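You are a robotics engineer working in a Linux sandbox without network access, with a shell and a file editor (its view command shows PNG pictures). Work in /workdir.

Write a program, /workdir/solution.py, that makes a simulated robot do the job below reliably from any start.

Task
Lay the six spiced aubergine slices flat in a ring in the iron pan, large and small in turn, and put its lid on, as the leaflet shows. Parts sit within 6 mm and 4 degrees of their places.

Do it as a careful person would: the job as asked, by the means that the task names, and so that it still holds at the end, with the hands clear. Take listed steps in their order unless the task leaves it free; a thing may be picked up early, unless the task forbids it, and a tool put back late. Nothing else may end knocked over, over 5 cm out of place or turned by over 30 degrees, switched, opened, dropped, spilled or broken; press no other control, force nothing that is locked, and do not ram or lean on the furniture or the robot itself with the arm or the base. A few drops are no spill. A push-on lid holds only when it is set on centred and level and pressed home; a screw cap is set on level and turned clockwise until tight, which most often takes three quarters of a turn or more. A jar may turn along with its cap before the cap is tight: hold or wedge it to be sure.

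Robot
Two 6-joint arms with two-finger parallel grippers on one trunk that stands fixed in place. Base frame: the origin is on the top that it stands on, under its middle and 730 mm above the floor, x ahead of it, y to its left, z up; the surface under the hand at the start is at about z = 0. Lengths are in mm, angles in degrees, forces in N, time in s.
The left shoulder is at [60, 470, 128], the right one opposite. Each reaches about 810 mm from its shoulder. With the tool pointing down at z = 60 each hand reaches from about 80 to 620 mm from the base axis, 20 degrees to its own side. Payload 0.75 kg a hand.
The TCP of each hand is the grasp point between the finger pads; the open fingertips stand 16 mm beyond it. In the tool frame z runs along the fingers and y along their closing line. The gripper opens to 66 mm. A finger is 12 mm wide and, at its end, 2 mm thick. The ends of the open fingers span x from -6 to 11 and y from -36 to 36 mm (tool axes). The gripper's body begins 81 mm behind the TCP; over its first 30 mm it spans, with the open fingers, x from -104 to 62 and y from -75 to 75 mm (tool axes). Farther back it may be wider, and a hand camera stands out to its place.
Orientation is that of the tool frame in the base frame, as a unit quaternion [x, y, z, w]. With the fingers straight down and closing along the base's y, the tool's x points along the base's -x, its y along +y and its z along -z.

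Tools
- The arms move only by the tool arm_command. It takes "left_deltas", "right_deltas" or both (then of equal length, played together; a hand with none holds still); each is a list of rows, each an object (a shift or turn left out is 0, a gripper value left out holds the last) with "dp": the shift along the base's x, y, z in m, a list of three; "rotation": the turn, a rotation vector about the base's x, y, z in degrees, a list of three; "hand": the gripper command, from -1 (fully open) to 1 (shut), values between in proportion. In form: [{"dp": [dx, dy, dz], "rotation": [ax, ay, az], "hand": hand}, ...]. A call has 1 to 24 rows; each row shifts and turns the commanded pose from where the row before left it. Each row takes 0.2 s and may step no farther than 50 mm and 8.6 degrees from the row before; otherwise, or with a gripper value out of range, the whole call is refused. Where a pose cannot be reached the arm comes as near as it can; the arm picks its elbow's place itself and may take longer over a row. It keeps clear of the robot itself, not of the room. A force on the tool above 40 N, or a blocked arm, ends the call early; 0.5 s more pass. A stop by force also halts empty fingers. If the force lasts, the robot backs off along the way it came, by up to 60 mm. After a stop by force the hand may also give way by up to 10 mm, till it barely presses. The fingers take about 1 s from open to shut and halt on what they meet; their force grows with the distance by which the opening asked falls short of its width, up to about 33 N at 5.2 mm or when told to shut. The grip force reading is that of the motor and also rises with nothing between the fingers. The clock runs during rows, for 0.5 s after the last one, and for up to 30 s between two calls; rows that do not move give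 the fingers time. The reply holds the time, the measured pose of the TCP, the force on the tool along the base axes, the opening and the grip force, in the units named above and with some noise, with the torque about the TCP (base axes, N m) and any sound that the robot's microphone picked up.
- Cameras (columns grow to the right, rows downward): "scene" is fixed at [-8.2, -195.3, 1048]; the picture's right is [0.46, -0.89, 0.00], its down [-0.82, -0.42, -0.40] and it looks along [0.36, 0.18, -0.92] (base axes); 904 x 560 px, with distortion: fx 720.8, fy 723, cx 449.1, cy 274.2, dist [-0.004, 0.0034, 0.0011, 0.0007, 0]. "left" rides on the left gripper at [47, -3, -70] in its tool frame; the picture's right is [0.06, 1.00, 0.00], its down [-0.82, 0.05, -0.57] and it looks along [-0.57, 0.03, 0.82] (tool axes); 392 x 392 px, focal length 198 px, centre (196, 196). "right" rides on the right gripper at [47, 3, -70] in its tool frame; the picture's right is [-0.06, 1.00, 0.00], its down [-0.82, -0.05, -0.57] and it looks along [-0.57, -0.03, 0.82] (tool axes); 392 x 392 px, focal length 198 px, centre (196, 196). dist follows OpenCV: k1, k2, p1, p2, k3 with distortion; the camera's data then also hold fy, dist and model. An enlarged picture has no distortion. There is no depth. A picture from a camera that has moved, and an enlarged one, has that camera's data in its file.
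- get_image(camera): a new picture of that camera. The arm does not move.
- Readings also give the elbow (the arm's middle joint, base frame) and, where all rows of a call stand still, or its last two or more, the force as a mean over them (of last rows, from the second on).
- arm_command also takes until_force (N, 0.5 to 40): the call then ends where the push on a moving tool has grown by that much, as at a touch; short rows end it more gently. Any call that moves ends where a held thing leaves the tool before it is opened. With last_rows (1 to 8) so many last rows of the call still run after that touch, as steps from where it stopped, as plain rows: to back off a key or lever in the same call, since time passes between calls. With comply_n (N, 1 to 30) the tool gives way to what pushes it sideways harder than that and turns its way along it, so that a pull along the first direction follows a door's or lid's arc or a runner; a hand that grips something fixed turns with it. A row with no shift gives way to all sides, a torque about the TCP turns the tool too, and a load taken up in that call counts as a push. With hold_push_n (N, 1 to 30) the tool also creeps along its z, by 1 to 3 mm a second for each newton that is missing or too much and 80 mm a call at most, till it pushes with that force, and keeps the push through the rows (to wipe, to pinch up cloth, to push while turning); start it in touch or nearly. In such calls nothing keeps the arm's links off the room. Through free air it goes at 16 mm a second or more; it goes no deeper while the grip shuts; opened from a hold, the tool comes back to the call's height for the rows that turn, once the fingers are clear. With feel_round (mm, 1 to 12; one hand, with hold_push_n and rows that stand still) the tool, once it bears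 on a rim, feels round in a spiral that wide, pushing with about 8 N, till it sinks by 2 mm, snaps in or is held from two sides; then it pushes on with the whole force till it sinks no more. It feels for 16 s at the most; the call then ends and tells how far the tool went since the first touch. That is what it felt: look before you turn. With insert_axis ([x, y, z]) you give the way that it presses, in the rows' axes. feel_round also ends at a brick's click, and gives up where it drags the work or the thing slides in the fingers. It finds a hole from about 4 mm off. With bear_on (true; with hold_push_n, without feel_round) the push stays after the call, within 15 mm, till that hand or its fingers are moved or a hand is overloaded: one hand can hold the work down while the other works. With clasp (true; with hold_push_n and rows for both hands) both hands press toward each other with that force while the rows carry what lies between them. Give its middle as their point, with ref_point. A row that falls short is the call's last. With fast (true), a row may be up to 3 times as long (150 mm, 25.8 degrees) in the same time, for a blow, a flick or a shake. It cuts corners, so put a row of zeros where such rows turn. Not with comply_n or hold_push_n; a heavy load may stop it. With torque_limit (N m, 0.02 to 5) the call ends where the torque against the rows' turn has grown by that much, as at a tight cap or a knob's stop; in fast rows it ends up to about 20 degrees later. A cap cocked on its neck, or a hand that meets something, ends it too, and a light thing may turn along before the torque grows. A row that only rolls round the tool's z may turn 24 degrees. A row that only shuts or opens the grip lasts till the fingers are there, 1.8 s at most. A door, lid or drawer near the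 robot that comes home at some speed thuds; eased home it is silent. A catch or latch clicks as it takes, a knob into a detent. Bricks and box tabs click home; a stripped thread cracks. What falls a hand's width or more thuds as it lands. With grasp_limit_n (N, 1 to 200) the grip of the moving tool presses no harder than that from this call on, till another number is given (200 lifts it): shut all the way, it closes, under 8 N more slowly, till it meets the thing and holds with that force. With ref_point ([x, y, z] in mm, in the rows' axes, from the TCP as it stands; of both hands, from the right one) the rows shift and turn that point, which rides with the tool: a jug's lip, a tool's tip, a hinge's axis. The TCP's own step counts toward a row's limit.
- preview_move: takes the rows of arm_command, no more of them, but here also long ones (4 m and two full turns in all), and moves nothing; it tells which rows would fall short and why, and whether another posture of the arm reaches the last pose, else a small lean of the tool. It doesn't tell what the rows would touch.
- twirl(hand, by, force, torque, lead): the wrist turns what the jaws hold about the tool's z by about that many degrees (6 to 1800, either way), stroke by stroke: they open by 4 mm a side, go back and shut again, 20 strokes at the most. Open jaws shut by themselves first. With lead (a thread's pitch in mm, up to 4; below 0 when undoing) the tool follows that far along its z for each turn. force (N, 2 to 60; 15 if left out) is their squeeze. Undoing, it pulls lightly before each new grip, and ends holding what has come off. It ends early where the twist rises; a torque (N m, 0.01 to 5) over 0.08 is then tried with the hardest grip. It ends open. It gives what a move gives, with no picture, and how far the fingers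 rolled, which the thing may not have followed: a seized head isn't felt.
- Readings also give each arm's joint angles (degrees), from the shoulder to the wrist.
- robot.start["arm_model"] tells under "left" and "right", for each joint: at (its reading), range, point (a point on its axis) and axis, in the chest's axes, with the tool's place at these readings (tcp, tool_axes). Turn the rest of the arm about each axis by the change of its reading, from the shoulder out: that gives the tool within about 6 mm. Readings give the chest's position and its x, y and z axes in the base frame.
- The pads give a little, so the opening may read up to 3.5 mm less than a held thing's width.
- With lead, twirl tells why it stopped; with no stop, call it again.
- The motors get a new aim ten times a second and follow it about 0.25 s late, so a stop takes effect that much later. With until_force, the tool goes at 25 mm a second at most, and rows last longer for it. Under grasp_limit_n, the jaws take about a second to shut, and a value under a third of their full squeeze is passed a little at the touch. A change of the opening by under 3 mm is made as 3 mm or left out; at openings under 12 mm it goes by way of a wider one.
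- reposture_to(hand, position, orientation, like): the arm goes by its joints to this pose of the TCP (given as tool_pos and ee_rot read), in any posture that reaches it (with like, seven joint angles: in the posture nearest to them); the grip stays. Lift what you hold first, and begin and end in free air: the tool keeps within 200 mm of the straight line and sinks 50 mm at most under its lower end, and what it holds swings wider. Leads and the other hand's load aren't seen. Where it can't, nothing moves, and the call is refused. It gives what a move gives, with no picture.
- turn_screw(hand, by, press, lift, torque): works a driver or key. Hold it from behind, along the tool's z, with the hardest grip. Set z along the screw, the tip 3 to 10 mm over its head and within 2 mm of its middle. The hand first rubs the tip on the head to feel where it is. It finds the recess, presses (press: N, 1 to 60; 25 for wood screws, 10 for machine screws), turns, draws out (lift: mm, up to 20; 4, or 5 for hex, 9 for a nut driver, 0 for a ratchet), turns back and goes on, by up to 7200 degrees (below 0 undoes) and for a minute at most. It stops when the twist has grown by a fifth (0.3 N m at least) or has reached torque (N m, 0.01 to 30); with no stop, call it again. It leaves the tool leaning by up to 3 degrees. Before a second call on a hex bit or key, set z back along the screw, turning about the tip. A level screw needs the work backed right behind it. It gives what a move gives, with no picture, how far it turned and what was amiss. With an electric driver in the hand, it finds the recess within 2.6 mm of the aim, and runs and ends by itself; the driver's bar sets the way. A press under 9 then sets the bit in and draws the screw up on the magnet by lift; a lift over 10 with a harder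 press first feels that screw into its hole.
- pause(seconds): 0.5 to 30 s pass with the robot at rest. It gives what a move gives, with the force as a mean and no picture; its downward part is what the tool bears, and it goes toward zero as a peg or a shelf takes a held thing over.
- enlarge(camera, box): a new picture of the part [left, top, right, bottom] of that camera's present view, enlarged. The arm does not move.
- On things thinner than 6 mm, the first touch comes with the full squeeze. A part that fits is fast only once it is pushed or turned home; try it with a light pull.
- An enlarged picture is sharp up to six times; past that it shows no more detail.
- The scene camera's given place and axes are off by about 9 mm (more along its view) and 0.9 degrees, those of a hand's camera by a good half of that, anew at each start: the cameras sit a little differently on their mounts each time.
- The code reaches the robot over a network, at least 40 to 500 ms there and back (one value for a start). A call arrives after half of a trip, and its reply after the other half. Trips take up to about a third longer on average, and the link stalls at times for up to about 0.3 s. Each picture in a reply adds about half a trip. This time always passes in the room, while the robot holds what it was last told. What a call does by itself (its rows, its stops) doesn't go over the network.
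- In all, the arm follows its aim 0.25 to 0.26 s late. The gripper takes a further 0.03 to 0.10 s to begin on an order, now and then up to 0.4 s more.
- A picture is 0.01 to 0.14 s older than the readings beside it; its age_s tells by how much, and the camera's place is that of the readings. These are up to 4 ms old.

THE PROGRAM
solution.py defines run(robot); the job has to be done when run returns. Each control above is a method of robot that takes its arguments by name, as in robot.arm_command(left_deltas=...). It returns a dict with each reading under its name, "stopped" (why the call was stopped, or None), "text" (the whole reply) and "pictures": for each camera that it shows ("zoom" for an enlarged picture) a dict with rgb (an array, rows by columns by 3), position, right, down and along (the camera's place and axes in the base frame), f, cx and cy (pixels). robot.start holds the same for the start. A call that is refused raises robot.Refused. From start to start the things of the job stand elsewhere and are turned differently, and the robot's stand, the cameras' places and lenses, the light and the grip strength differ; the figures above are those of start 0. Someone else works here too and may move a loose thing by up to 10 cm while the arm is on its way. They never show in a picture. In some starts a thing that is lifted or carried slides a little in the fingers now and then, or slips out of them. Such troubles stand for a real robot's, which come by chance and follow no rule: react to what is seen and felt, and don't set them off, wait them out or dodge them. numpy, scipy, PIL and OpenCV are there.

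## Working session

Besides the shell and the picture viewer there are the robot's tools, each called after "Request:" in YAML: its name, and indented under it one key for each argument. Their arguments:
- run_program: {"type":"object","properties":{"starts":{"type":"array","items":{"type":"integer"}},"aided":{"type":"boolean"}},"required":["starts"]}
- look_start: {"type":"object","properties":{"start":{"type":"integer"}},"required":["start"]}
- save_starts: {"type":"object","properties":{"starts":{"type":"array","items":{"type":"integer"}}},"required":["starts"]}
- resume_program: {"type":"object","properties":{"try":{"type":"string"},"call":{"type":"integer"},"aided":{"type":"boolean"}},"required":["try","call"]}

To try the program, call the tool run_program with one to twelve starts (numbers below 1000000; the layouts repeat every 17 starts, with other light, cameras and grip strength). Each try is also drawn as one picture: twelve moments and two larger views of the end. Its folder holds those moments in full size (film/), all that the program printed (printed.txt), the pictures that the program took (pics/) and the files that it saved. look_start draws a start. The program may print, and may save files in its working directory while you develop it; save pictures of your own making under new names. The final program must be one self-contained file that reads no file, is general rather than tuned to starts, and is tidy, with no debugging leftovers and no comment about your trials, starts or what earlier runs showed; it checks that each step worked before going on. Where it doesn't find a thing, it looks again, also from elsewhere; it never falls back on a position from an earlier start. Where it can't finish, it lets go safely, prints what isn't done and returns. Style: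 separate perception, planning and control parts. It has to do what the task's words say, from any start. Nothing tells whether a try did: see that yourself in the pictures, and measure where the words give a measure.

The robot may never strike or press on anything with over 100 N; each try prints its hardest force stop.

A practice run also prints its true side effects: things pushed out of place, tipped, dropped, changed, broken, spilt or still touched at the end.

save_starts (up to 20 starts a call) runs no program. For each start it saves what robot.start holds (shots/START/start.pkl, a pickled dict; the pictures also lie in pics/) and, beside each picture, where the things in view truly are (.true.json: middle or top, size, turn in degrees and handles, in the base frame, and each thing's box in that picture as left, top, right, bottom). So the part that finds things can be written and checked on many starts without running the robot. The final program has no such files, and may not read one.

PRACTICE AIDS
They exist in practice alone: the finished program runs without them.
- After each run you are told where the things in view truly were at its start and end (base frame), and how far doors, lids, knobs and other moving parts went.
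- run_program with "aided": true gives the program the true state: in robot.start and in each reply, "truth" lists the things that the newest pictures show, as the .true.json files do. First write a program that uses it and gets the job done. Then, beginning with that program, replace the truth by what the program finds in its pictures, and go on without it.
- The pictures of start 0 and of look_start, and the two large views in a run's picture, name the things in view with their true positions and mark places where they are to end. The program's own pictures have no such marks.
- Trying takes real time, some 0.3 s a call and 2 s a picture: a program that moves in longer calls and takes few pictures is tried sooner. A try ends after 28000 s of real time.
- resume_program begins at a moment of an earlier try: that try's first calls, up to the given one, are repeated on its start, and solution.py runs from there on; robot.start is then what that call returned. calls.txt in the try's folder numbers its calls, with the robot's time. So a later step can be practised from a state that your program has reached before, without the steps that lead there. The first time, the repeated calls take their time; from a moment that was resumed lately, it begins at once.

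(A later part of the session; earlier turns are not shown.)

View /workdir/tmp/m0.png

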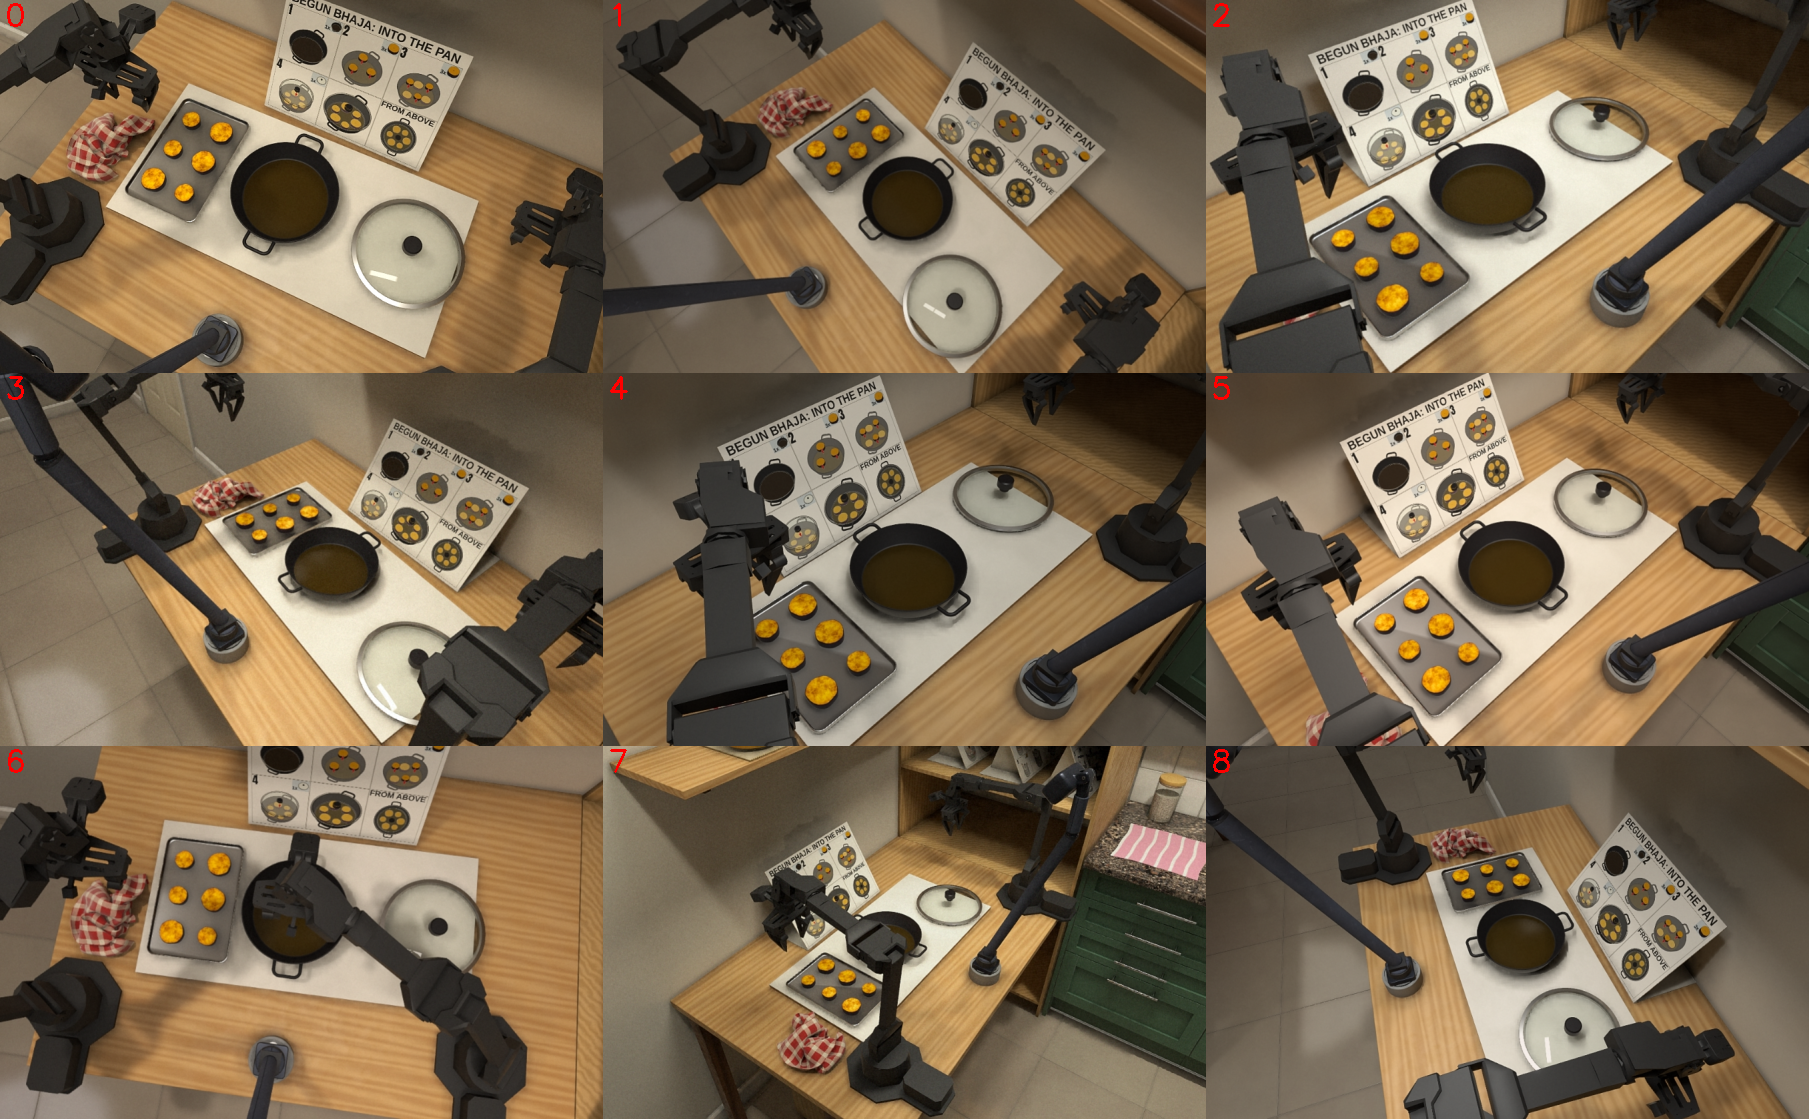

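View /workdir/tmp/m1.png

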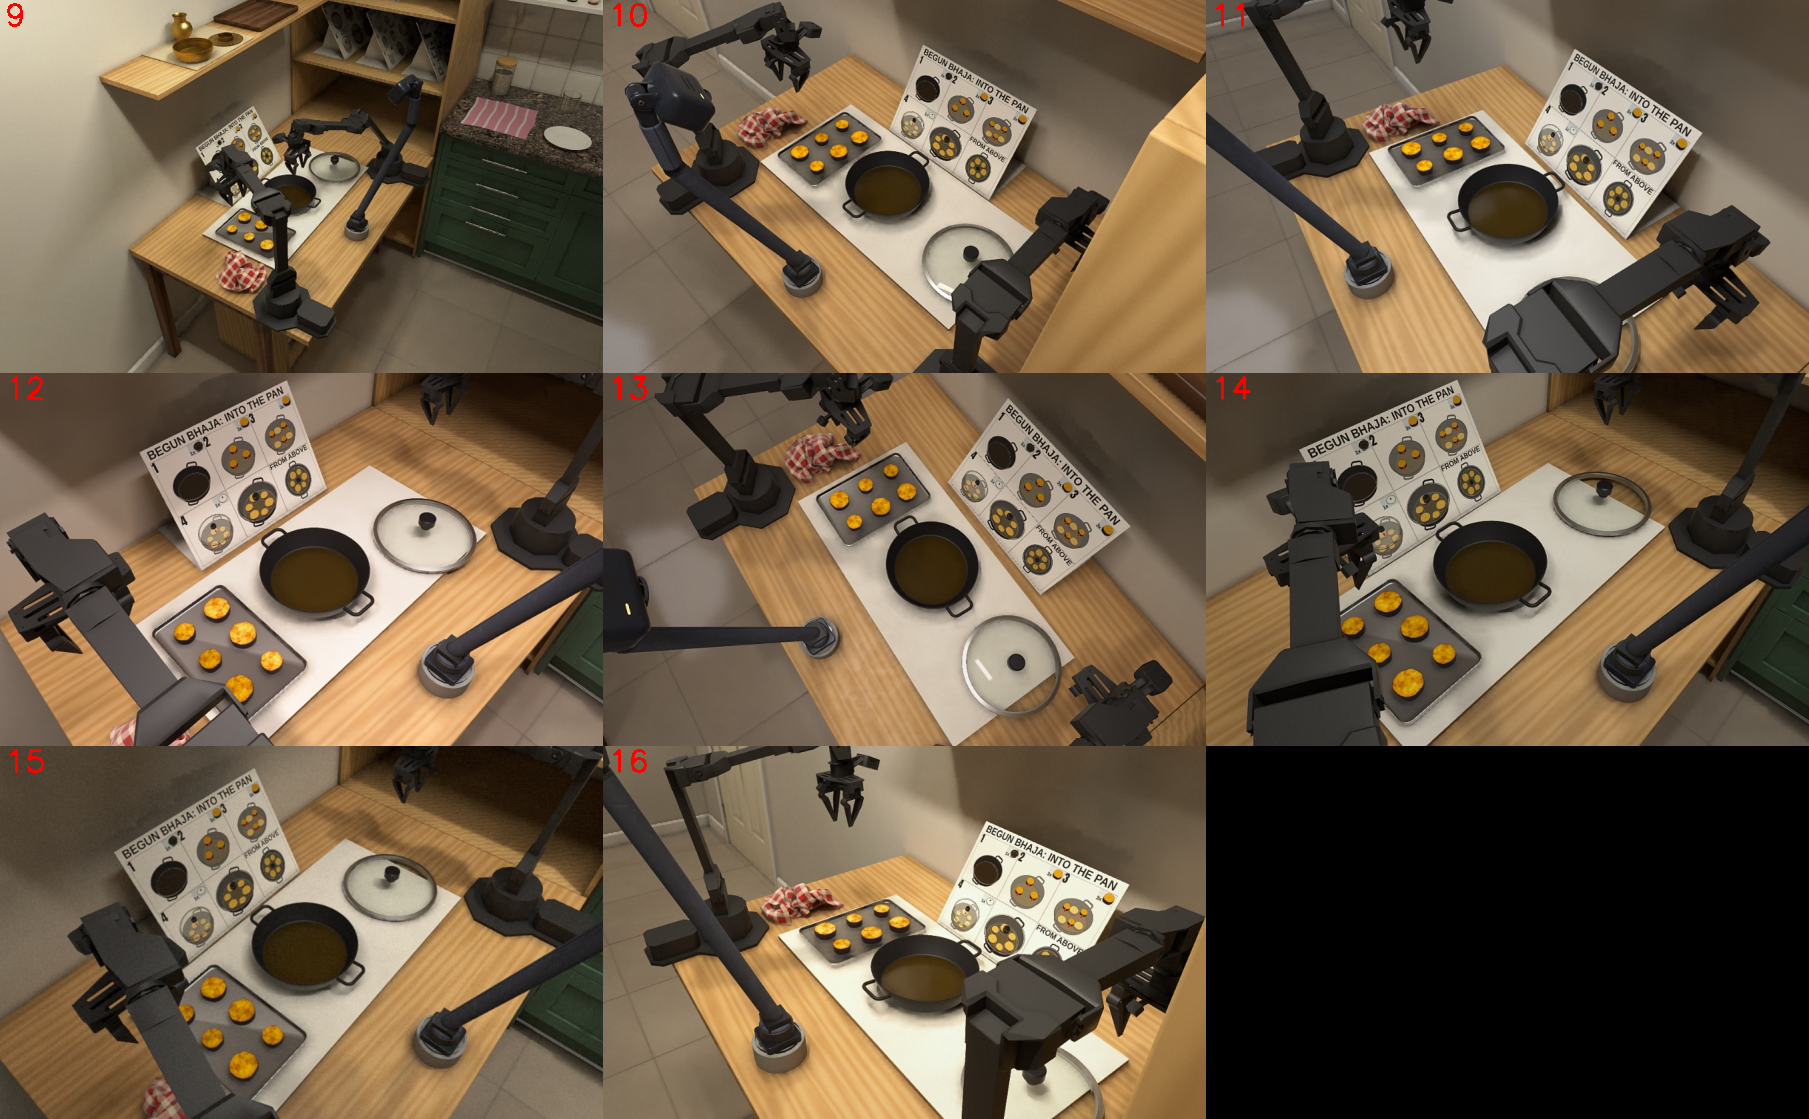

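```bash
cd /workdir; cat > solution.py <<'E'
import numpy as np, cv2
def run(robot):
    print([a for a in dir(robot) if not a.startswith('_')])
    for i,b in enumerate([[390,0,720,260],[550,150,650,250],[470,120,570,220],[490,55,600,145],[575,85,695,175],[400,100,500,180],[420,20,520,110],[330,190,530,390],[510,280,710,480],[250,160,360,270]]):
        r=robot.enlarge(camera='scene',box=b)
        p=r['pictures']['zoom']
        print(r['text'][:200],{k:(v if k!='rgb' else v.shape) for k,v in p.items()})
    print(r.keys())
    print(robot.start.get('truth'))
E
```

```text
(no output)
```

Request:
run_program:
  starts: [0]
  aided: true

```text
start 0: the program ran to its end; ended at 4 s after 10 calls; force stops 0; side effects: none; picture: runs/003_start0/film.png
truly, at the start (base frame, mm): iron pan middle [343.0, 22.0, 37.0], turned -88.0 degrees; large spiced slice middle [242.0, 316.0, 25.0], turned -88.0 degrees; small spiced slice middle [244.0, 233.0, 25.0], turned -18.0 degrees; large spiced slice middle [332.0, 235.0, 25.0], turned 52.0 degrees; small spiced slice middle [418.0, 322.0, 25.0], turned 122.0 degrees; large spiced slice middle [420.0, 237.0, 25.0], turned -168.0 degrees; small spiced slice middle [330.0, 319.0, 25.0], turned -98.0 degrees; domed pan lid middle [349.0, -279.0, 43.0], turned -162.0 degrees; slice tray middle [331.0, 277.0, 18.0], turned -88.0 degrees; red towel middle [271.0, 478.0, 25.0], its own corners [[364.0, 406.0, 1.0], [257.0, 498.0, 1.0], [221.0, 412.0, 1.0], [352.0, 522.0, 1.0]], 21% lying open; white styling board middle [339.0, 2.0, 6.0], turned -88.0 degrees
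truly, at the end (base frame, mm): iron pan middle [343.0, 22.0, 37.0], turned -88.0 degrees; large spiced slice middle [242.0, 316.0, 25.0], turned -88.0 degrees; small spiced slice middle [244.0, 233.0, 25.0], turned -18.0 degrees; large spiced slice middle [332.0, 235.0, 25.0], turned 52.0 degrees; small spiced slice middle [418.0, 322.0, 25.0], turned 122.0 degrees; large spiced slice middle [420.0, 237.0, 25.0], turned -168.0 degrees; small spiced slice middle [330.0, 319.0, 25.0], turned -98.0 degrees; domed pan lid middle [349.0, -279.0, 43.0], turned -162.0 degrees; slice tray middle [331.0, 277.0, 18.0], turned -88.0 degrees; red towel middle [271.0, 478.0, 25.0], its own corners [[364.0, 406.0, 1.0], [257.0, 498.0, 1.0], [221.0, 412.0, 1.0], [352.0, 522.0, 1.0]], 21% lying open; white styling board middle [339.0, 2.0, 6.0], turned -88.0 degrees
038.2, 'cx': 506.0, 'cy': 237.6, 'age_s': 0.042, 'rgb': (564, 904, 3)}
2.83 times; it has an f, cx and cy of its own {'position': array([  -8.2, -195.3, 1048. ]), 'right': array([ 0.4561, -0.8899,  0.    ]), 'down': array([-0.8152, -0.4178, -0.4011]), 'along': array([ 0.3569,  0.183 , -0.916 ]), 'f': 2039.9, 'cx': -3.2, 'cy': -16.1, 'age_s': 0.021, 'rgb': (564, 904, 3)}
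5.14 times; it has an f, cx and cy of its own {'position': array([  -8.2, -195.3, 1048. ]), 'right': array([ 0.4561, -0.8899,  0.    ]), 'down': array([-0.8152, -0.4178, -0.4011]), 'along': array([ 0.3569,  0.183 , -0.916 ]), 'f': 3701.8, 'cx': 1192.7, 'cy': 585.7, 'age_s': 0.033, 'rgb': (564, 904, 3)}
dict_keys(['stopped', 'text', '5.14 times; it has an f, cx and cy of its own', 'truth', 'pictures'])
[{'name': 'iron pan', 'centre': [343.0, 22.0, 37.0], 'size': [245.0, 313.0, 50.0], 'yaw': -88.0, 'tilt': 0, 'foot_top_z': [12.0, 62.0]}, {'name': 'large spiced slice', 'centre': [242.0, 316.0, 25.0], 'size': [55.0, 55.0, 18.0], 'yaw': -88.0, 'tilt': 0, 'foot_top_z': [16.0, 34.0]}, {'name': 'small spiced slice', 'centre': [244.0, 233.0, 25.0], 'size': [44.0, 43.0, 18.0], 'yaw': -18.0, 'tilt': 0, 'foot_top_z': [16.0, 34.0]}, {'name': 'large spiced slice', 'centre': [332.0, 235.0, 25.0], 'size': [55.0, 55.0, 18.0], 'yaw': 52.0, 'tilt': 0, 'foot_top_z': [16.0, 34.0]}, {'name': 'small spiced slice', 'centre': [418.0, 322.0, 25.0], 'size': [44.0, 43.0, 18.0], 'yaw': 122.0, 'tilt': 0, 'foot_top_z': [16.0, 34.0]}, {'name': 'large spiced slice', 'centre': [420.0, 237.0, 25.0], 'size': [55.0, 55.0, 18.0], 'yaw': -168.0, 'tilt': 0, 'foot_top_z': [16.0, 34.0]}, {'name': 'small spiced slice', 'centre': [330.0, 319.0, 25.0], 'size': [44.0, 43.0, 18.0], 'yaw': -98.0, 'tilt': 0, 'foot_top_z': [16.0, 34.0]}, {'name': 'domed pan lid', 'centre': [349.0, -279.0, 43.0], 'size': [251.0, 251.0, 62.0], 'yaw': -162.0, 'tilt': 0, 'foot_top_z': [12.0, 74.0]}, {'name': 'slice tray', 'centre': [331.0, 277.0, 18.0], 'size': [190.0, 290.0, 12.0], 'yaw': -88.0, 'tilt': 0, 'foot_top_z': [12.0, 24.0]}, {'name': 'red towel', 'centre': [271.0, 478.0, 25.0], 'corners': [[184.0, 438.0, 13.0], [388.0, 419.0, 1.0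], [350.0, 538.0, 5.0], [188.0, 535.0, 5.0]], 'top_z': 76.0, 'own_corners': [[364.0, 406.0, 1.0], [257.0, 498.0, 1.0], [221.0, 412.0, 1.0], [352.0, 522.0, 1.0]], 'lies_open': 0.21}, {'name': 'white styling board', 'centre': [339.0, 2.0, 6.0], 'size': [780.0, 380.0, 12.0], 'yaw': -88.0, 'tilt': 0, 'foot_top_z': [0.0, 12.0]}]
```

```bash
cd /workdir; ls -R runs/003_start0; cat runs/003_start0/calls.txt; head -c 1500 runs/003_start0/printed.txt
```

```text
runs/003_start0:
calls.txt
film
film.png
pics
printed.txt
solution.py

runs/003_start0/film:
00_0s.png
01_0s.png
02_0s.png
03_0s.png
04_0s.png
05_0s.png
06_4s.png
07_4s.png
08_4s.png
09_4s.png
10_4s.png
11_4s.png

runs/003_start0/pics:
000_left.json
000_left.png
000_right.json
000_right.png
000_scene.json
000_scene.png
001_zoom.json
001_zoom.png
002_zoom.json
002_zoom.png
003_zoom.json
003_zoom.png
004_zoom.json
004_zoom.png
005_zoom.json
005_zoom.png
006_zoom.json
006_zoom.png
007_zoom.json
007_zoom.png
008_zoom.json
008_zoom.png
009_zoom.json
009_zoom.png
010_zoom.json
010_zoom.png
1 0.2 s enlarge
2 0.6 s enlarge
3 1.0 s enlarge
4 1.4 s enlarge
5 1.8 s enlarge
6 2.2 s enlarge
7 2.6 s enlarge
8 3.0 s enlarge
9 3.4 s enlarge
10 3.8 s enlarge
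['Refused', 'start']
2.17 times; it has an f, cx and cy of its own {'position': array([  -8.2, -195.3, 1048. ]), 'right': array([ 0.4561, -0.8899,  0.    ]), 'down': array([-0.8152, -0.4178, -0.4011]), 'along': array([ 0.3569,  0.183 , -0.916 ]), 'f': 1565.6, 'cx': 221.8, 'cy': 595.0, 'age_s': 0.038, 'rgb': (564, 904, 3)}
5.65 times; it has an f, cx and cy of its own {'position': array([  -8.2, -195.3, 1048. ]), 'right': array([ 0.4561, -0.8899,  0.    ]), 'down': array([-0.8152, -0.4178, -0.4011]), 'along': array([ 0.3569,  0.183 , -0.916 ]), 'f': 4074.7, 'cx': -401.0, 'cy': 700.7, 'age_s': 0.027, 'rgb': (564, 904, 3)}
5.65 times; it has an f, cx and cy of its own {'position': array([  -8.2, -195.3, 1048. ]), 'right': array([ 0.4561, -0.8899,  0.    ]), 'down': array([-0.8152, -0.4178, -0.4011]), 'along': array([ 0.3569,  0.183 , -0.916 ]), 'f': 4074.7, 'cx': 50.9, 'cy': 869.8, 'age_s': 0.036, 'rgb': (564, 904, 3)}
6.27 times; it has an f, cx and cy of its own {'position': array([  -8.2, -195.3, 1048. ]), 'right': array([ 0.4561, -0.8899,  0.    ]), 'down': array([-0.8152, -0.4178, -0.4011]), 'along': array([ 0.3569,  0.183 , -0.916 ]), 'f': 4523.0, 'cx': -150.0, 'cy': 1373.0, 'age_s': 0.014, 'rgb': (564, 904, 3)}
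6.27 times; it has an f, cx and cy of its own {'position': array([  -8.2, -195.3, 1048. ]), 'right': array([ 0.4561, -0.8899,  0.    ]), 'down': array([-0.8152, -0.4178, -0.4011]), 'along': array([ 0.3569,  0.183 , -0.916 ]), 'f': 4523.0, 'cx': -714.9, 'cy': 1185.3
```

View /workdir/runs/003_start0/film.png

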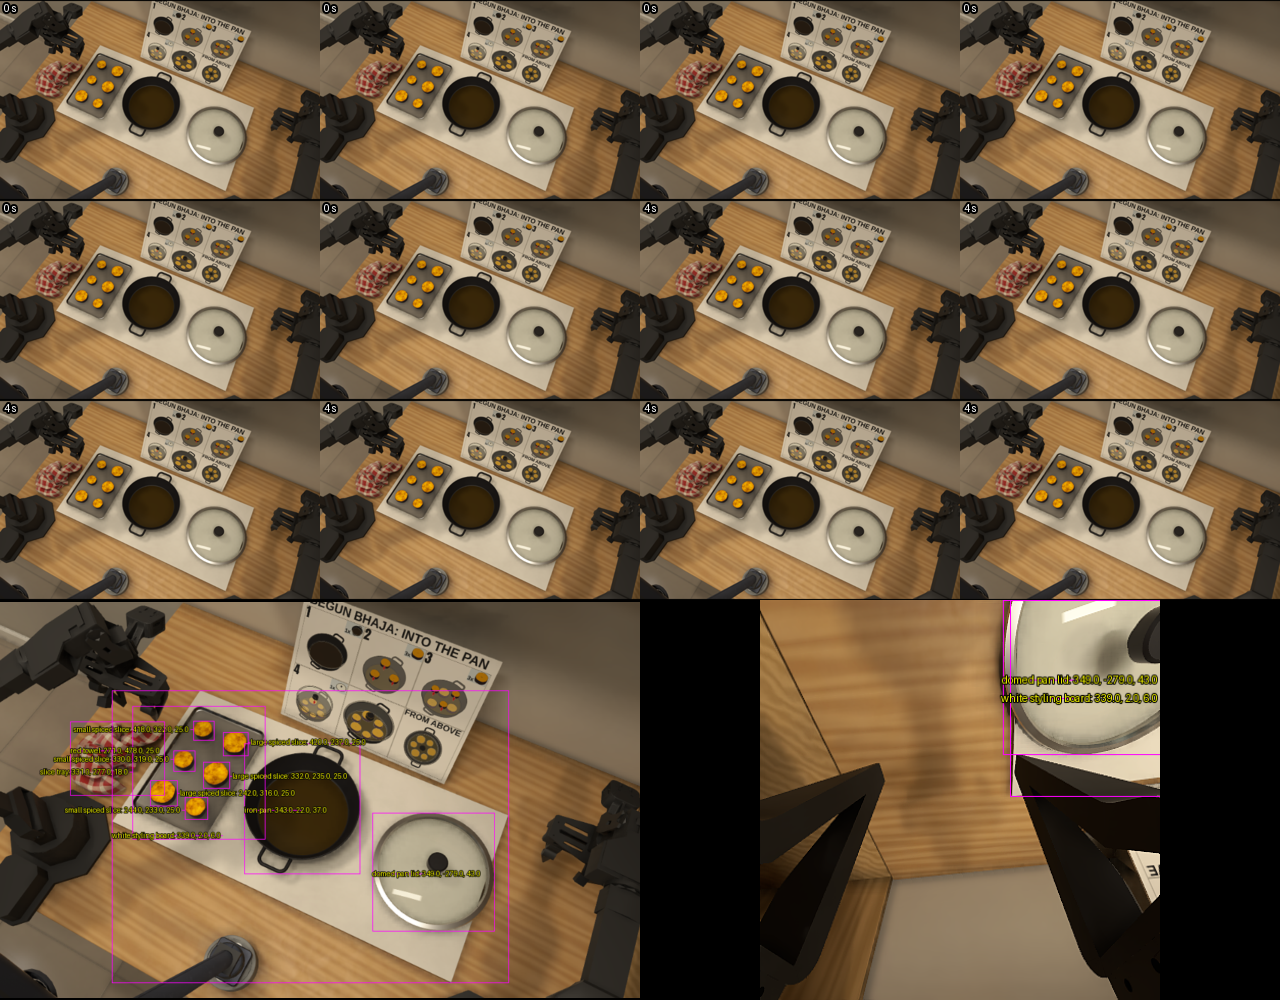

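View /workdir/runs/003_start0/pics/001_zoom.png

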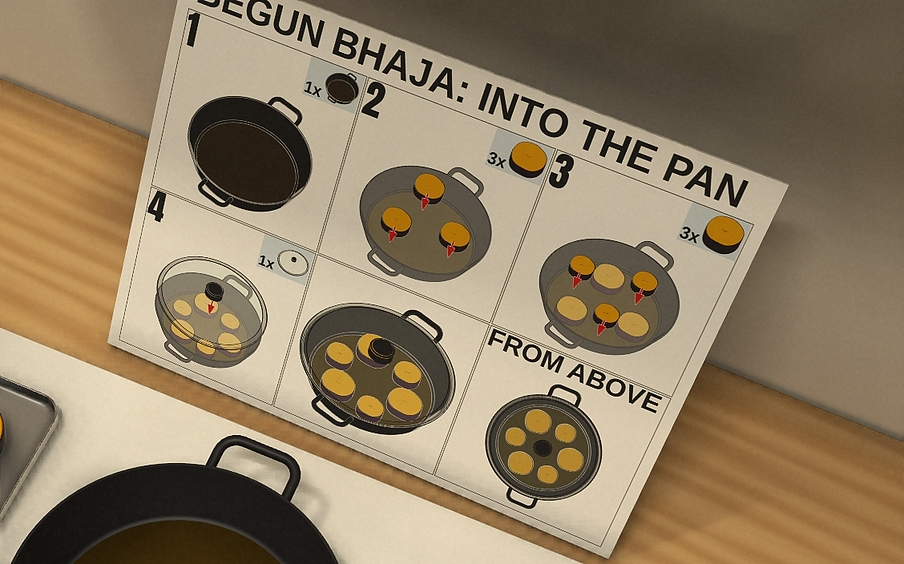

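View /workdir/runs/003_start0/pics/002_zoom.png

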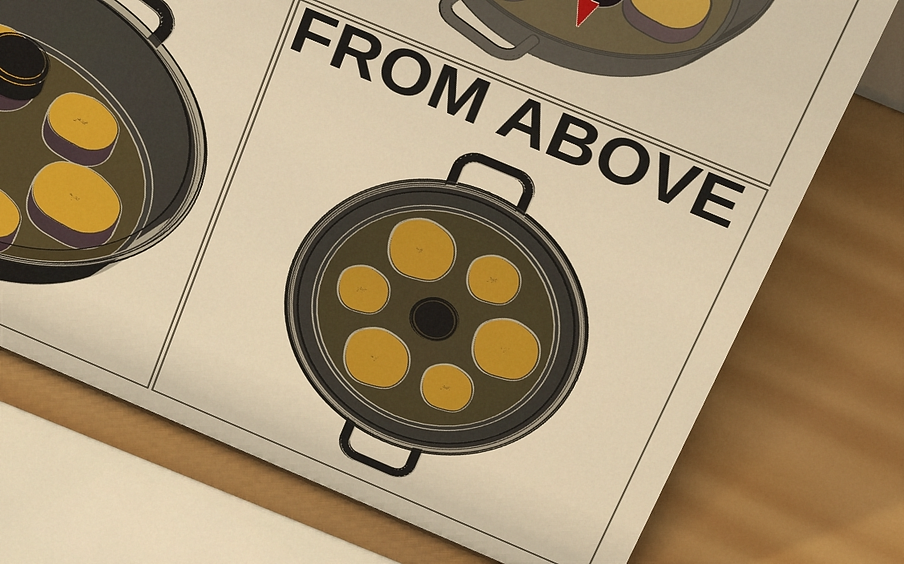

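View /workdir/runs/003_start0/pics/004_zoom.png

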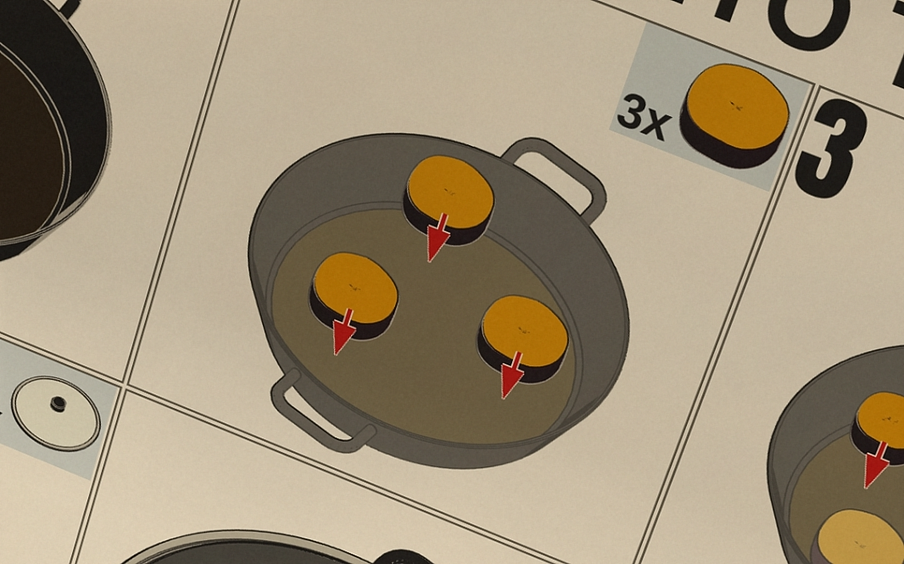

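View /workdir/runs/003_start0/pics/008_zoom.png

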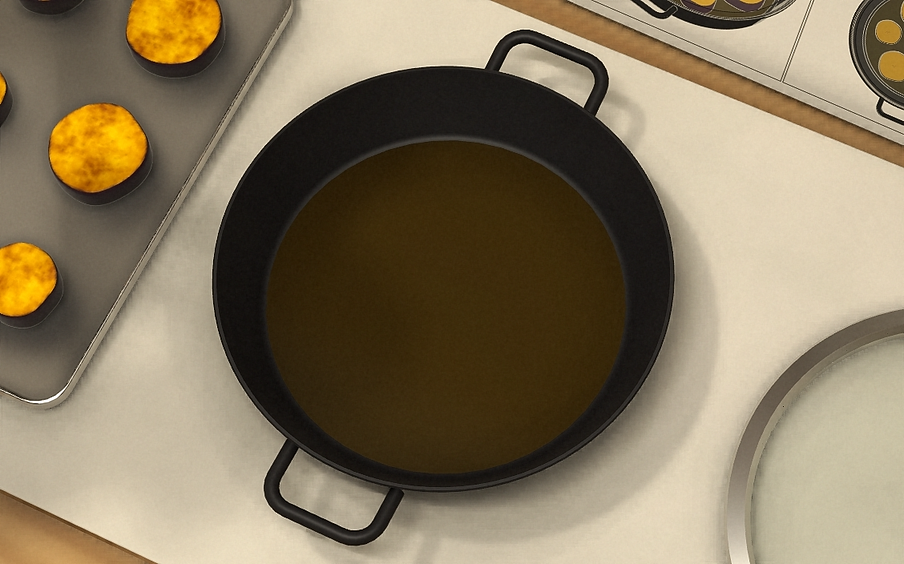

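```bash
cd /workdir; cat > tmp/leaf.py <<'E'
import json, numpy as np, cv2
from scipy.optimize import least_squares
def load(p):
    j=json.load(open(p+'.json')); im=cv2.imread(p+'.png'); return j,im
j1,i1=load('runs/003_start0/pics/001_zoom'); j2,i2=load('runs/003_start0/pics/002_zoom')
def ray(j,u,v):
    return np.array(j['right'])*(u-j['cx'])/j['f']+np.array(j['down'])*(v-j['cy'])/j['f']+np.array(j['along'])
# grid lines in zoom 1
def nrm(a,b): 
    n=np.cross(ray(j1,*a),ray(j1,*b)); return n/np.linalg.norm(n)
H=[nrm((108,342),(609,557)),nrm((188,10),(753,224)),nrm((151,186),(672,397))]
V=[nrm((108,342),(178,0)),nrm((609,557),(788,185)),nrm((275,405),(368,78)),nrm((435,473),(556,149))]
h=np.linalg.svd(np.array(H))[2][-1]; v=np.linalg.svd(np.array(V))[2][-1]
print(h,v,h@v)
if h[1]>0:h=-h
if v[2]<0:v=-v
v=v-h*(h@v); v/=np.linalg.norm(v)
n=np.cross(h,v)
C=np.array(j1['position'])
r=ray(j2,434,318); P=C+r*1000
S=0.08
u,w=np.meshgrid(np.arange(-700,700)*S,np.arange(-750,750)*S)
X=P+u[...,None]*h-w[...,None]*v-C
mx=j2['cx']+j2['f']*(X@j2['right'])/(X@j2['along']); my=j2['cy']+j2['f']*(X@j2['down'])/(X@j2['along'])
o=cv2.remap(i2,mx.astype('f4'),my.astype('f4'),cv2.INTER_CUBIC)
cv2.imwrite('tmp/leaf.png',o)
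hsv=cv2.cvtColor(o,cv2.COLOR_BGR2HSV)
m=((hsv[...,1]>150)&(hsv[...,2]>120)).astype('u1')
m=cv2.morphologyEx(m,cv2.MORPH_CLOSE,np.ones((9,9)))
N,l,st,c=cv2.connectedComponentsWithStats(m)
d=(hsv[...,2]<110).astype('u1'); d=cv2.morphologyEx(d,cv2.MORPH_CLOSE,np.ones((15,15)))
from scipy.ndimage import binary_fill_holes
N2,l2,st2,c2=cv2.connectedComponentsWithStats(d); k=np.argmax(st2[1:,4])+1
cs=max(cv2.findContours((l2==k).astype('u1'),0,1)[0],key=len)[:,0].astype(float)
sel=np.abs(cs[:,0]-700)>170
e=cv2.fitEllipse(cs[sel].astype('f4')); print(e)
sc=251/np.mean(e[1])
for i in range(1,N):
    if st[i,4]>3000:
        q=(c[i]-e[0])*sc
        print(q.round(1),np.hypot(*q).round(1),np.degrees(np.arctan2(-q[1],q[0])).round(1),'dia',(2*np.sqrt(st[i,4]/np.pi)*sc).round(1), st[i,2:4]*sc)
print('len',st2[k,2:4]*sc)
E
python3 tmp/leaf.py
```

```text
[ 0.00625002 -0.99991334  0.01158682] [-0.49780747 -0.009909   -0.86723096] -0.003251614833746461
((701.2681884765625, 753.4432983398438), (935.0762329101562, 940.3731079101562), 39.370121002197266)
[-31.  -54.5] 62.7 119.6 dia 53.0 [52.73082981 52.19549143]
[ 31.8 -54.3] 62.9 59.7 dia 41.3 [40.95338559 40.95338559]
[62.8  0.1] 62.8 -0.1 dia 53.0 [52.46316062 52.46316062]
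[-62.7  -0.2] 62.7 179.8 dia 41.3 [40.95338559 41.22105477]
[-31.6  54.3] 62.9 -120.2 dia 53.0 [52.19549143 52.46316062]
[31.1 54.5] 62.7 -60.3 dia 41.3 [40.95338559 40.6857164 ]
len [251.34136643 307.55189567]
```

View /workdir/tmp/leaf.png

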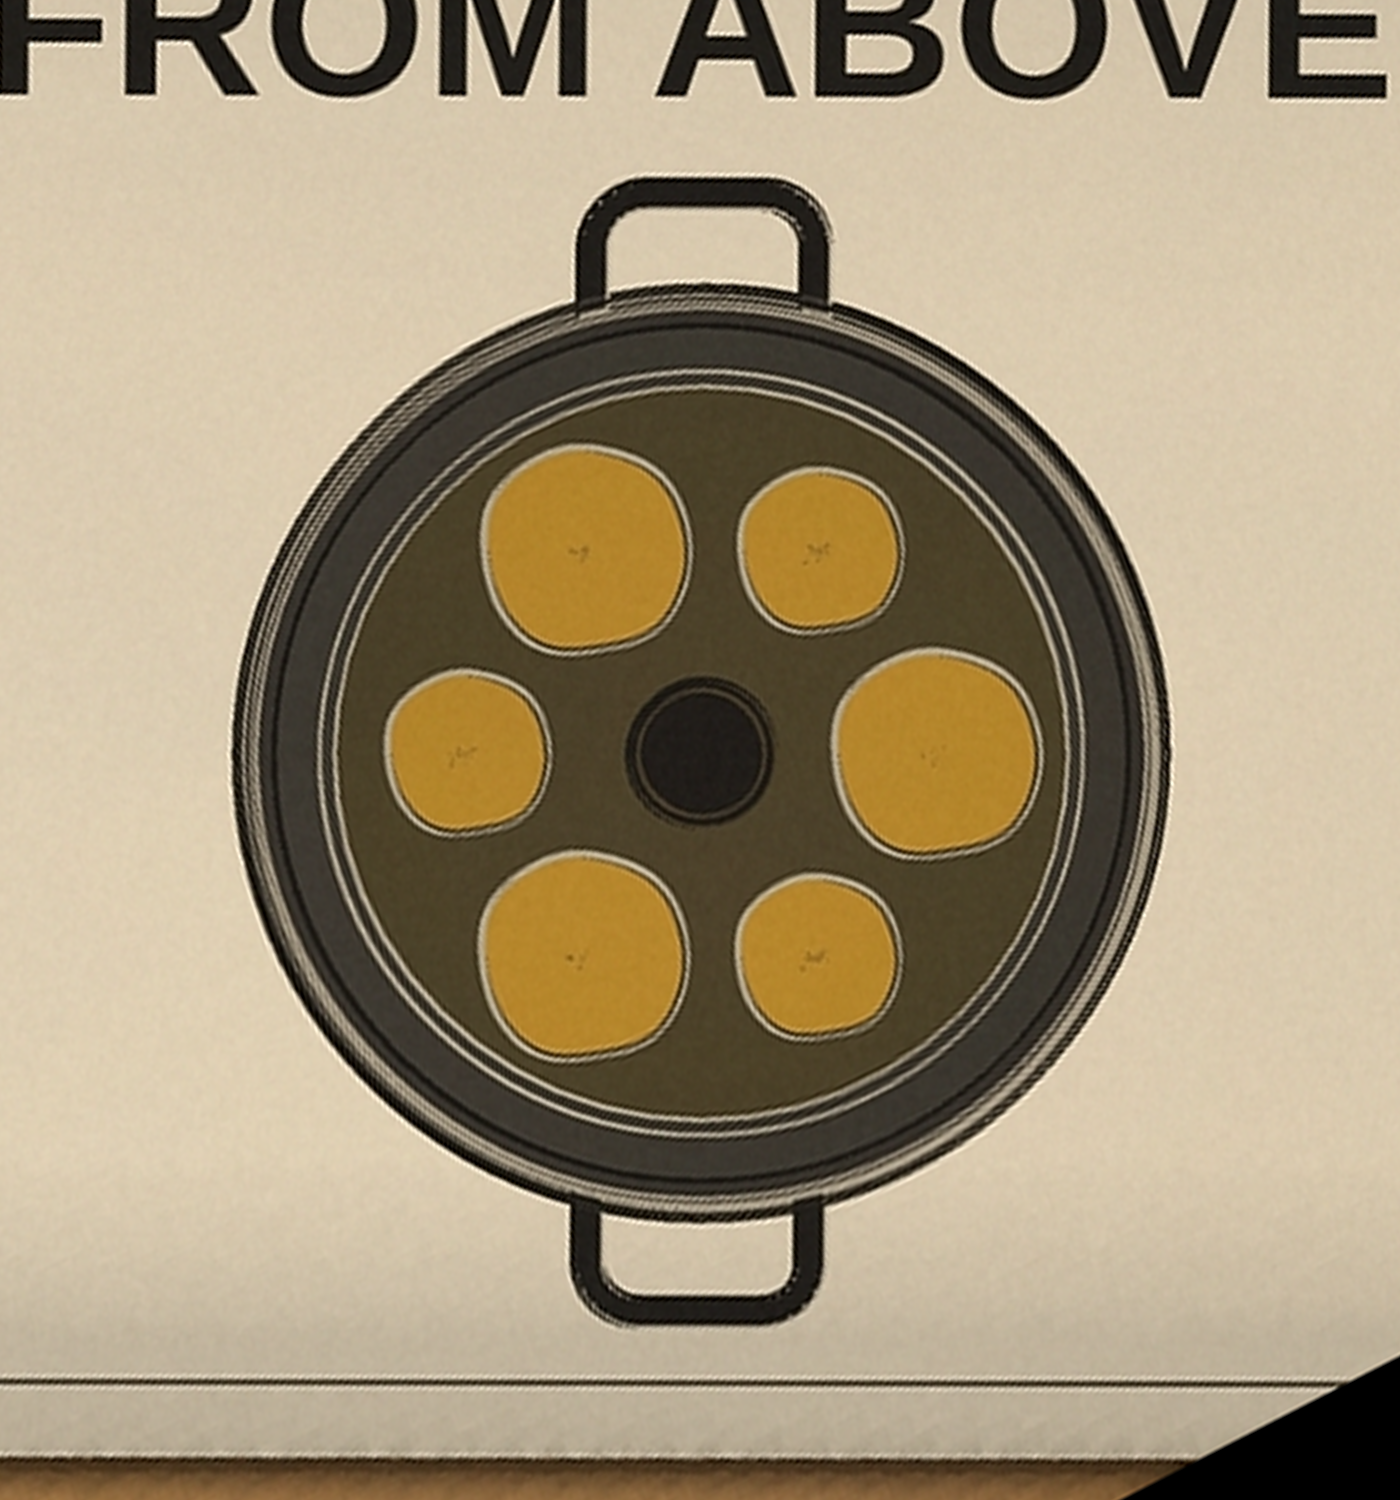

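```bash
cd /workdir; cat > solution.py <<'E'
import numpy as np, cv2, time, pickle
from scipy.spatial.transform import Rotation as Rot
LOG=[]
def run(robot):
    st=dict(robot.start)
    def call(name,**k):
        t=time.time()
        r=getattr(robot,name)(**k)
        st.update(r)
        LOG.append((name,k,{a:b for a,b in r.items()}))
        return r
    def move(h,d,rot=(0,0,0),n=None,hold=2,**k):
        d=np.array(d,float); rot=np.array(rot,float)
        n=n or int(max(1,np.ceil(np.linalg.norm(d)/35),np.ceil(np.linalg.norm(rot)/7)))
        rows=[dict(dp=list(d/n/1000),rotation=list(rot/n))]*n+[dict(dp=[0,0,0])]*hold
        p0=np.array(st[h+'_tool_pos']); R0=Rot.from_quat(st[h+'_ee_rot'])
        r=call('arm_command',**{h+'_deltas':rows},**k)
        print(h,d.round(1),rot,'->',(np.array(r[h+'_tool_pos'])-p0).round(1),(Rot.from_quat(st[h+'_ee_rot'])*R0.inv()).as_rotvec(degrees=True).round(2),r[h+'_tool_pos'],r[h+'_wrist_force'],r['time_s'],r['stopped'],list(r['pictures']))
        return r
    r=move('left',[0,0,0]); print(r['text'])
    move('left',[0,0,0])
    move('left',[40,-70,-100])
    move('left',[0,0,0])
    move('left',[0,0,-80])
    move('left',[0,0,-50])
    for d in [[2,0,0],[2,0,0],[2,0,0],[-2,0,0],[-2,0,0],[-2,0,0],[0,2,0],[0,2,0],[0,-2,0],[0,-2,0],[0,0,2],[0,0,2],[0,0,-2],[0,0,-2]]:
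        move('left',d)
    move('left',[0,0,100])
    move('left',[-60,-210,60])
    move('left',[40,0,-80])
    move('left',[30,0,-60])
    move('left',[0,200,140])
    r=call('get_image',camera='left'); print(r['text'])
    move('right',[-80,190,30])
    move('right',[30,0,-90])
    r=call('pause',seconds=0.5); print(r['text'])
    pickle.dump(LOG,open('log.pkl','wb'))
E
```

```text
(no output)
```

Request:
run_program:
  starts: [0]
  aided: true

```text
start 0: the program ran to its end; ended at 45 s after 29 calls; force stops 0; side effects: none; picture: runs/004_start0/film.png
truly, at the start (base frame, mm): iron pan middle [343.0, 22.0, 37.0], turned -88.0 degrees; large spiced slice middle [242.0, 316.0, 25.0], turned -88.0 degrees; small spiced slice middle [244.0, 233.0, 25.0], turned -18.0 degrees; large spiced slice middle [332.0, 235.0, 25.0], turned 52.0 degrees; small spiced slice middle [418.0, 322.0, 25.0], turned 122.0 degrees; large spiced slice middle [420.0, 237.0, 25.0], turned -168.0 degrees; small spiced slice middle [330.0, 319.0, 25.0], turned -98.0 degrees; domed pan lid middle [349.0, -279.0, 43.0], turned -162.0 degrees; slice tray middle [331.0, 277.0, 18.0], turned -88.0 degrees; red towel middle [271.0, 478.0, 25.0], its own corners [[364.0, 406.0, 1.0], [257.0, 498.0, 1.0], [221.0, 412.0, 1.0], [352.0, 522.0, 1.0]], 21% lying open; white styling board middle [339.0, 2.0, 6.0], turned -88.0 degrees
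truly, at the end (base frame, mm): iron pan middle [343.0, 22.0, 37.0], turned -88.0 degrees; large spiced slice middle [242.0, 316.0, 25.0], turned -88.0 degrees; small spiced slice middle [244.0, 233.0, 25.0], turned -18.0 degrees; large spiced slice middle [332.0, 235.0, 25.0], turned 52.0 degrees; small spiced slice middle [418.0, 322.0, 25.0], turned 122.0 degrees; large spiced slice middle [420.0, 237.0, 25.0], turned -168.0 degrees; small spiced slice middle [330.0, 319.0, 25.0], turned -98.0 degrees; domed pan lid middle [349.0, -279.0, 43.0], turned -162.0 degrees; slice tray middle [331.0, 277.0, 18.0], turned -88.0 degrees; white styling board middle [339.0, 2.0, 6.0], turned -88.0 degrees; red towel middle [271.0, 478.0, 25.0], its own corners [[364.0, 406.0, 1.0], [257.0, 498.0, 1.0], [221.0, 412.0, 1.0], [352.0, 522.0, 1.0]], 21% lying open; pan leaflet middle [646.0, -20.0, 133.0], turned -90.0 degrees
8.9 None []
left [0. 2. 0.] [0. 0. 0.] -> [-1.   1.  -1.1] [-0.    0.   -0.11] [325.0, 238.3, 81.1] [2.7, -3.0, -0.5] 20.3 None []
left [ 0. -2.  0.] [0. 0. 0.] -> [0.  0.1 0.1] [0. 0. 0.] [325.0, 238.4, 81.2] [1.1, -1.2, -0.2] 21.6 None []
left [ 0. -2.  0.] [0. 0. 0.] -> [0.  0.  0.1] [-0.11  0.    0.  ] [325.0, 238.4, 81.3] [0.2, 1.0, -1.1] 23.0 None []
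left [0. 0. 2.] [0. 0. 0.] -> [-0.5  0.6  0.4] [ 0.23  0.11 -0.  ] [324.5, 239.0, 81.7] [0.2, 0.8, -2.0] 24.4 None []
left [0. 0. 2.] [0. 0. 0.] -> [-0.4  0.   1.1] [0.   0.11 0.  ] [324.1, 239.0, 82.8] [-0.3, 1.4, -2.5] 25.8 None []
left [ 0.  0. -2.] [0. 0. 0.] -> [ 1.  -0.8  0.4] [-0.12 -0.23 -0.  ] [325.1, 238.2, 83.2] [1.3, -0.4, -0.8] 27.1 None []
left [ 0.  0. -2.] [0. 0. 0.] -> [ 0.8 -0.9  0. ] [-0.23 -0.23  0.  ] [325.9, 237.3, 83.2] [1.2, -0.3, -1.0] 28.5 None []
left [  0.   0. 100.] [0. 0. 0.] -> [-0.7  1.1 93.8] [0.46 0.57 0.11] [325.2, 238.4, 177.0] [0.8, -0.6, -2.2] 30.2 None []
left [ -60. -210.   60.] [0. 0. 0.] -> [ -55.  -211.4   62.8] [-0.12 -1.03 -0.24] [270.2, 27.0, 239.8] [-3.1, 6.7, -3.7] 32.8 None []
left [ 40.   0. -80.] [0. 0. 0.] -> [ 37.1  -1.8 -76.7] [-0.69 -0.12  0.35] [307.3, 25.2, 163.1] [0.3, -0.4, 1.7] 34.6 None []
left [ 30.   0. -60.] [0. 0. 0.] -> [ 28.7  -2.8 -59.1] [ 0.11  0.   -0.  ] [336.0, 22.4, 104.0] [-0.5, -0.9, 1.8] 36.2 None []
left [  0. 200. 140.] [0. 0. 0.] -> [  4.9 204.2 135.8] [0.34 0.69 0.  ] [340.9, 226.6, 239.8] [3.9, -3.4, 1.2] 38.8 None []
taken
right [-80. 190.  30.] [0. 0. 0.] -> [-80.3 185.6  28.9] [-0.69 -0.12  0.12] [314.0, -284.3, 231.0] [-3.2, -1.9, -2.7] 41.6 None []
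right [ 30.   0. -90.] [0. 0. 0.] -> [ 30.5   5.5 -81.9] [ 0.46 -0.57 -0.11] [344.5, -278.8, 149.1] [0.1, 0.6, 1.7] 43.3 None []
time_s: 44.6
left_tool_pos: [340.8, 227.2, 239.8]
left_ee_rot: [0.0, 1.0, 0.008, -0.009]
left_wrist_force: [2.0, -2.4, 0.8]
left_mean force: [2.45, -2.41, 0.79]
left_moment: [-0.04, -0.04, 0.08]
left_width: 66.0
left_gripper_force: 0.1
left_joint angles: [40.9, 3.2, 0.0, 83.9, 0.0, 94.3, 40.8]
left_elbow: [117.8, 420.0, 424.2]
right_tool_pos: [344.4, -279.0, 148.8]
right_ee_rot: [-0.003, 1.0, -0.003, -0.004]
right_wrist_force: [-0.5, 0.3, 2.1]
right_mean force: [0.19, 0.69, 1.5]
right_moment: [-0.03, 0.04, -0.07]
right_width: 66.0
right_gripper_force: 0.2
right_joint angles: [33.9, -0.8, 0.0, 106.3, 0.0, 75.1, 33.5]
right_elbow: [106.0, -439.0, 429.1]
chest position: [-0.0, 0.1, 128.1]
chest axes: [[1.0, 0.0, 0.0], [0.0, 1.0, 0.0], [0.0, 0.0, 1.0]]
```

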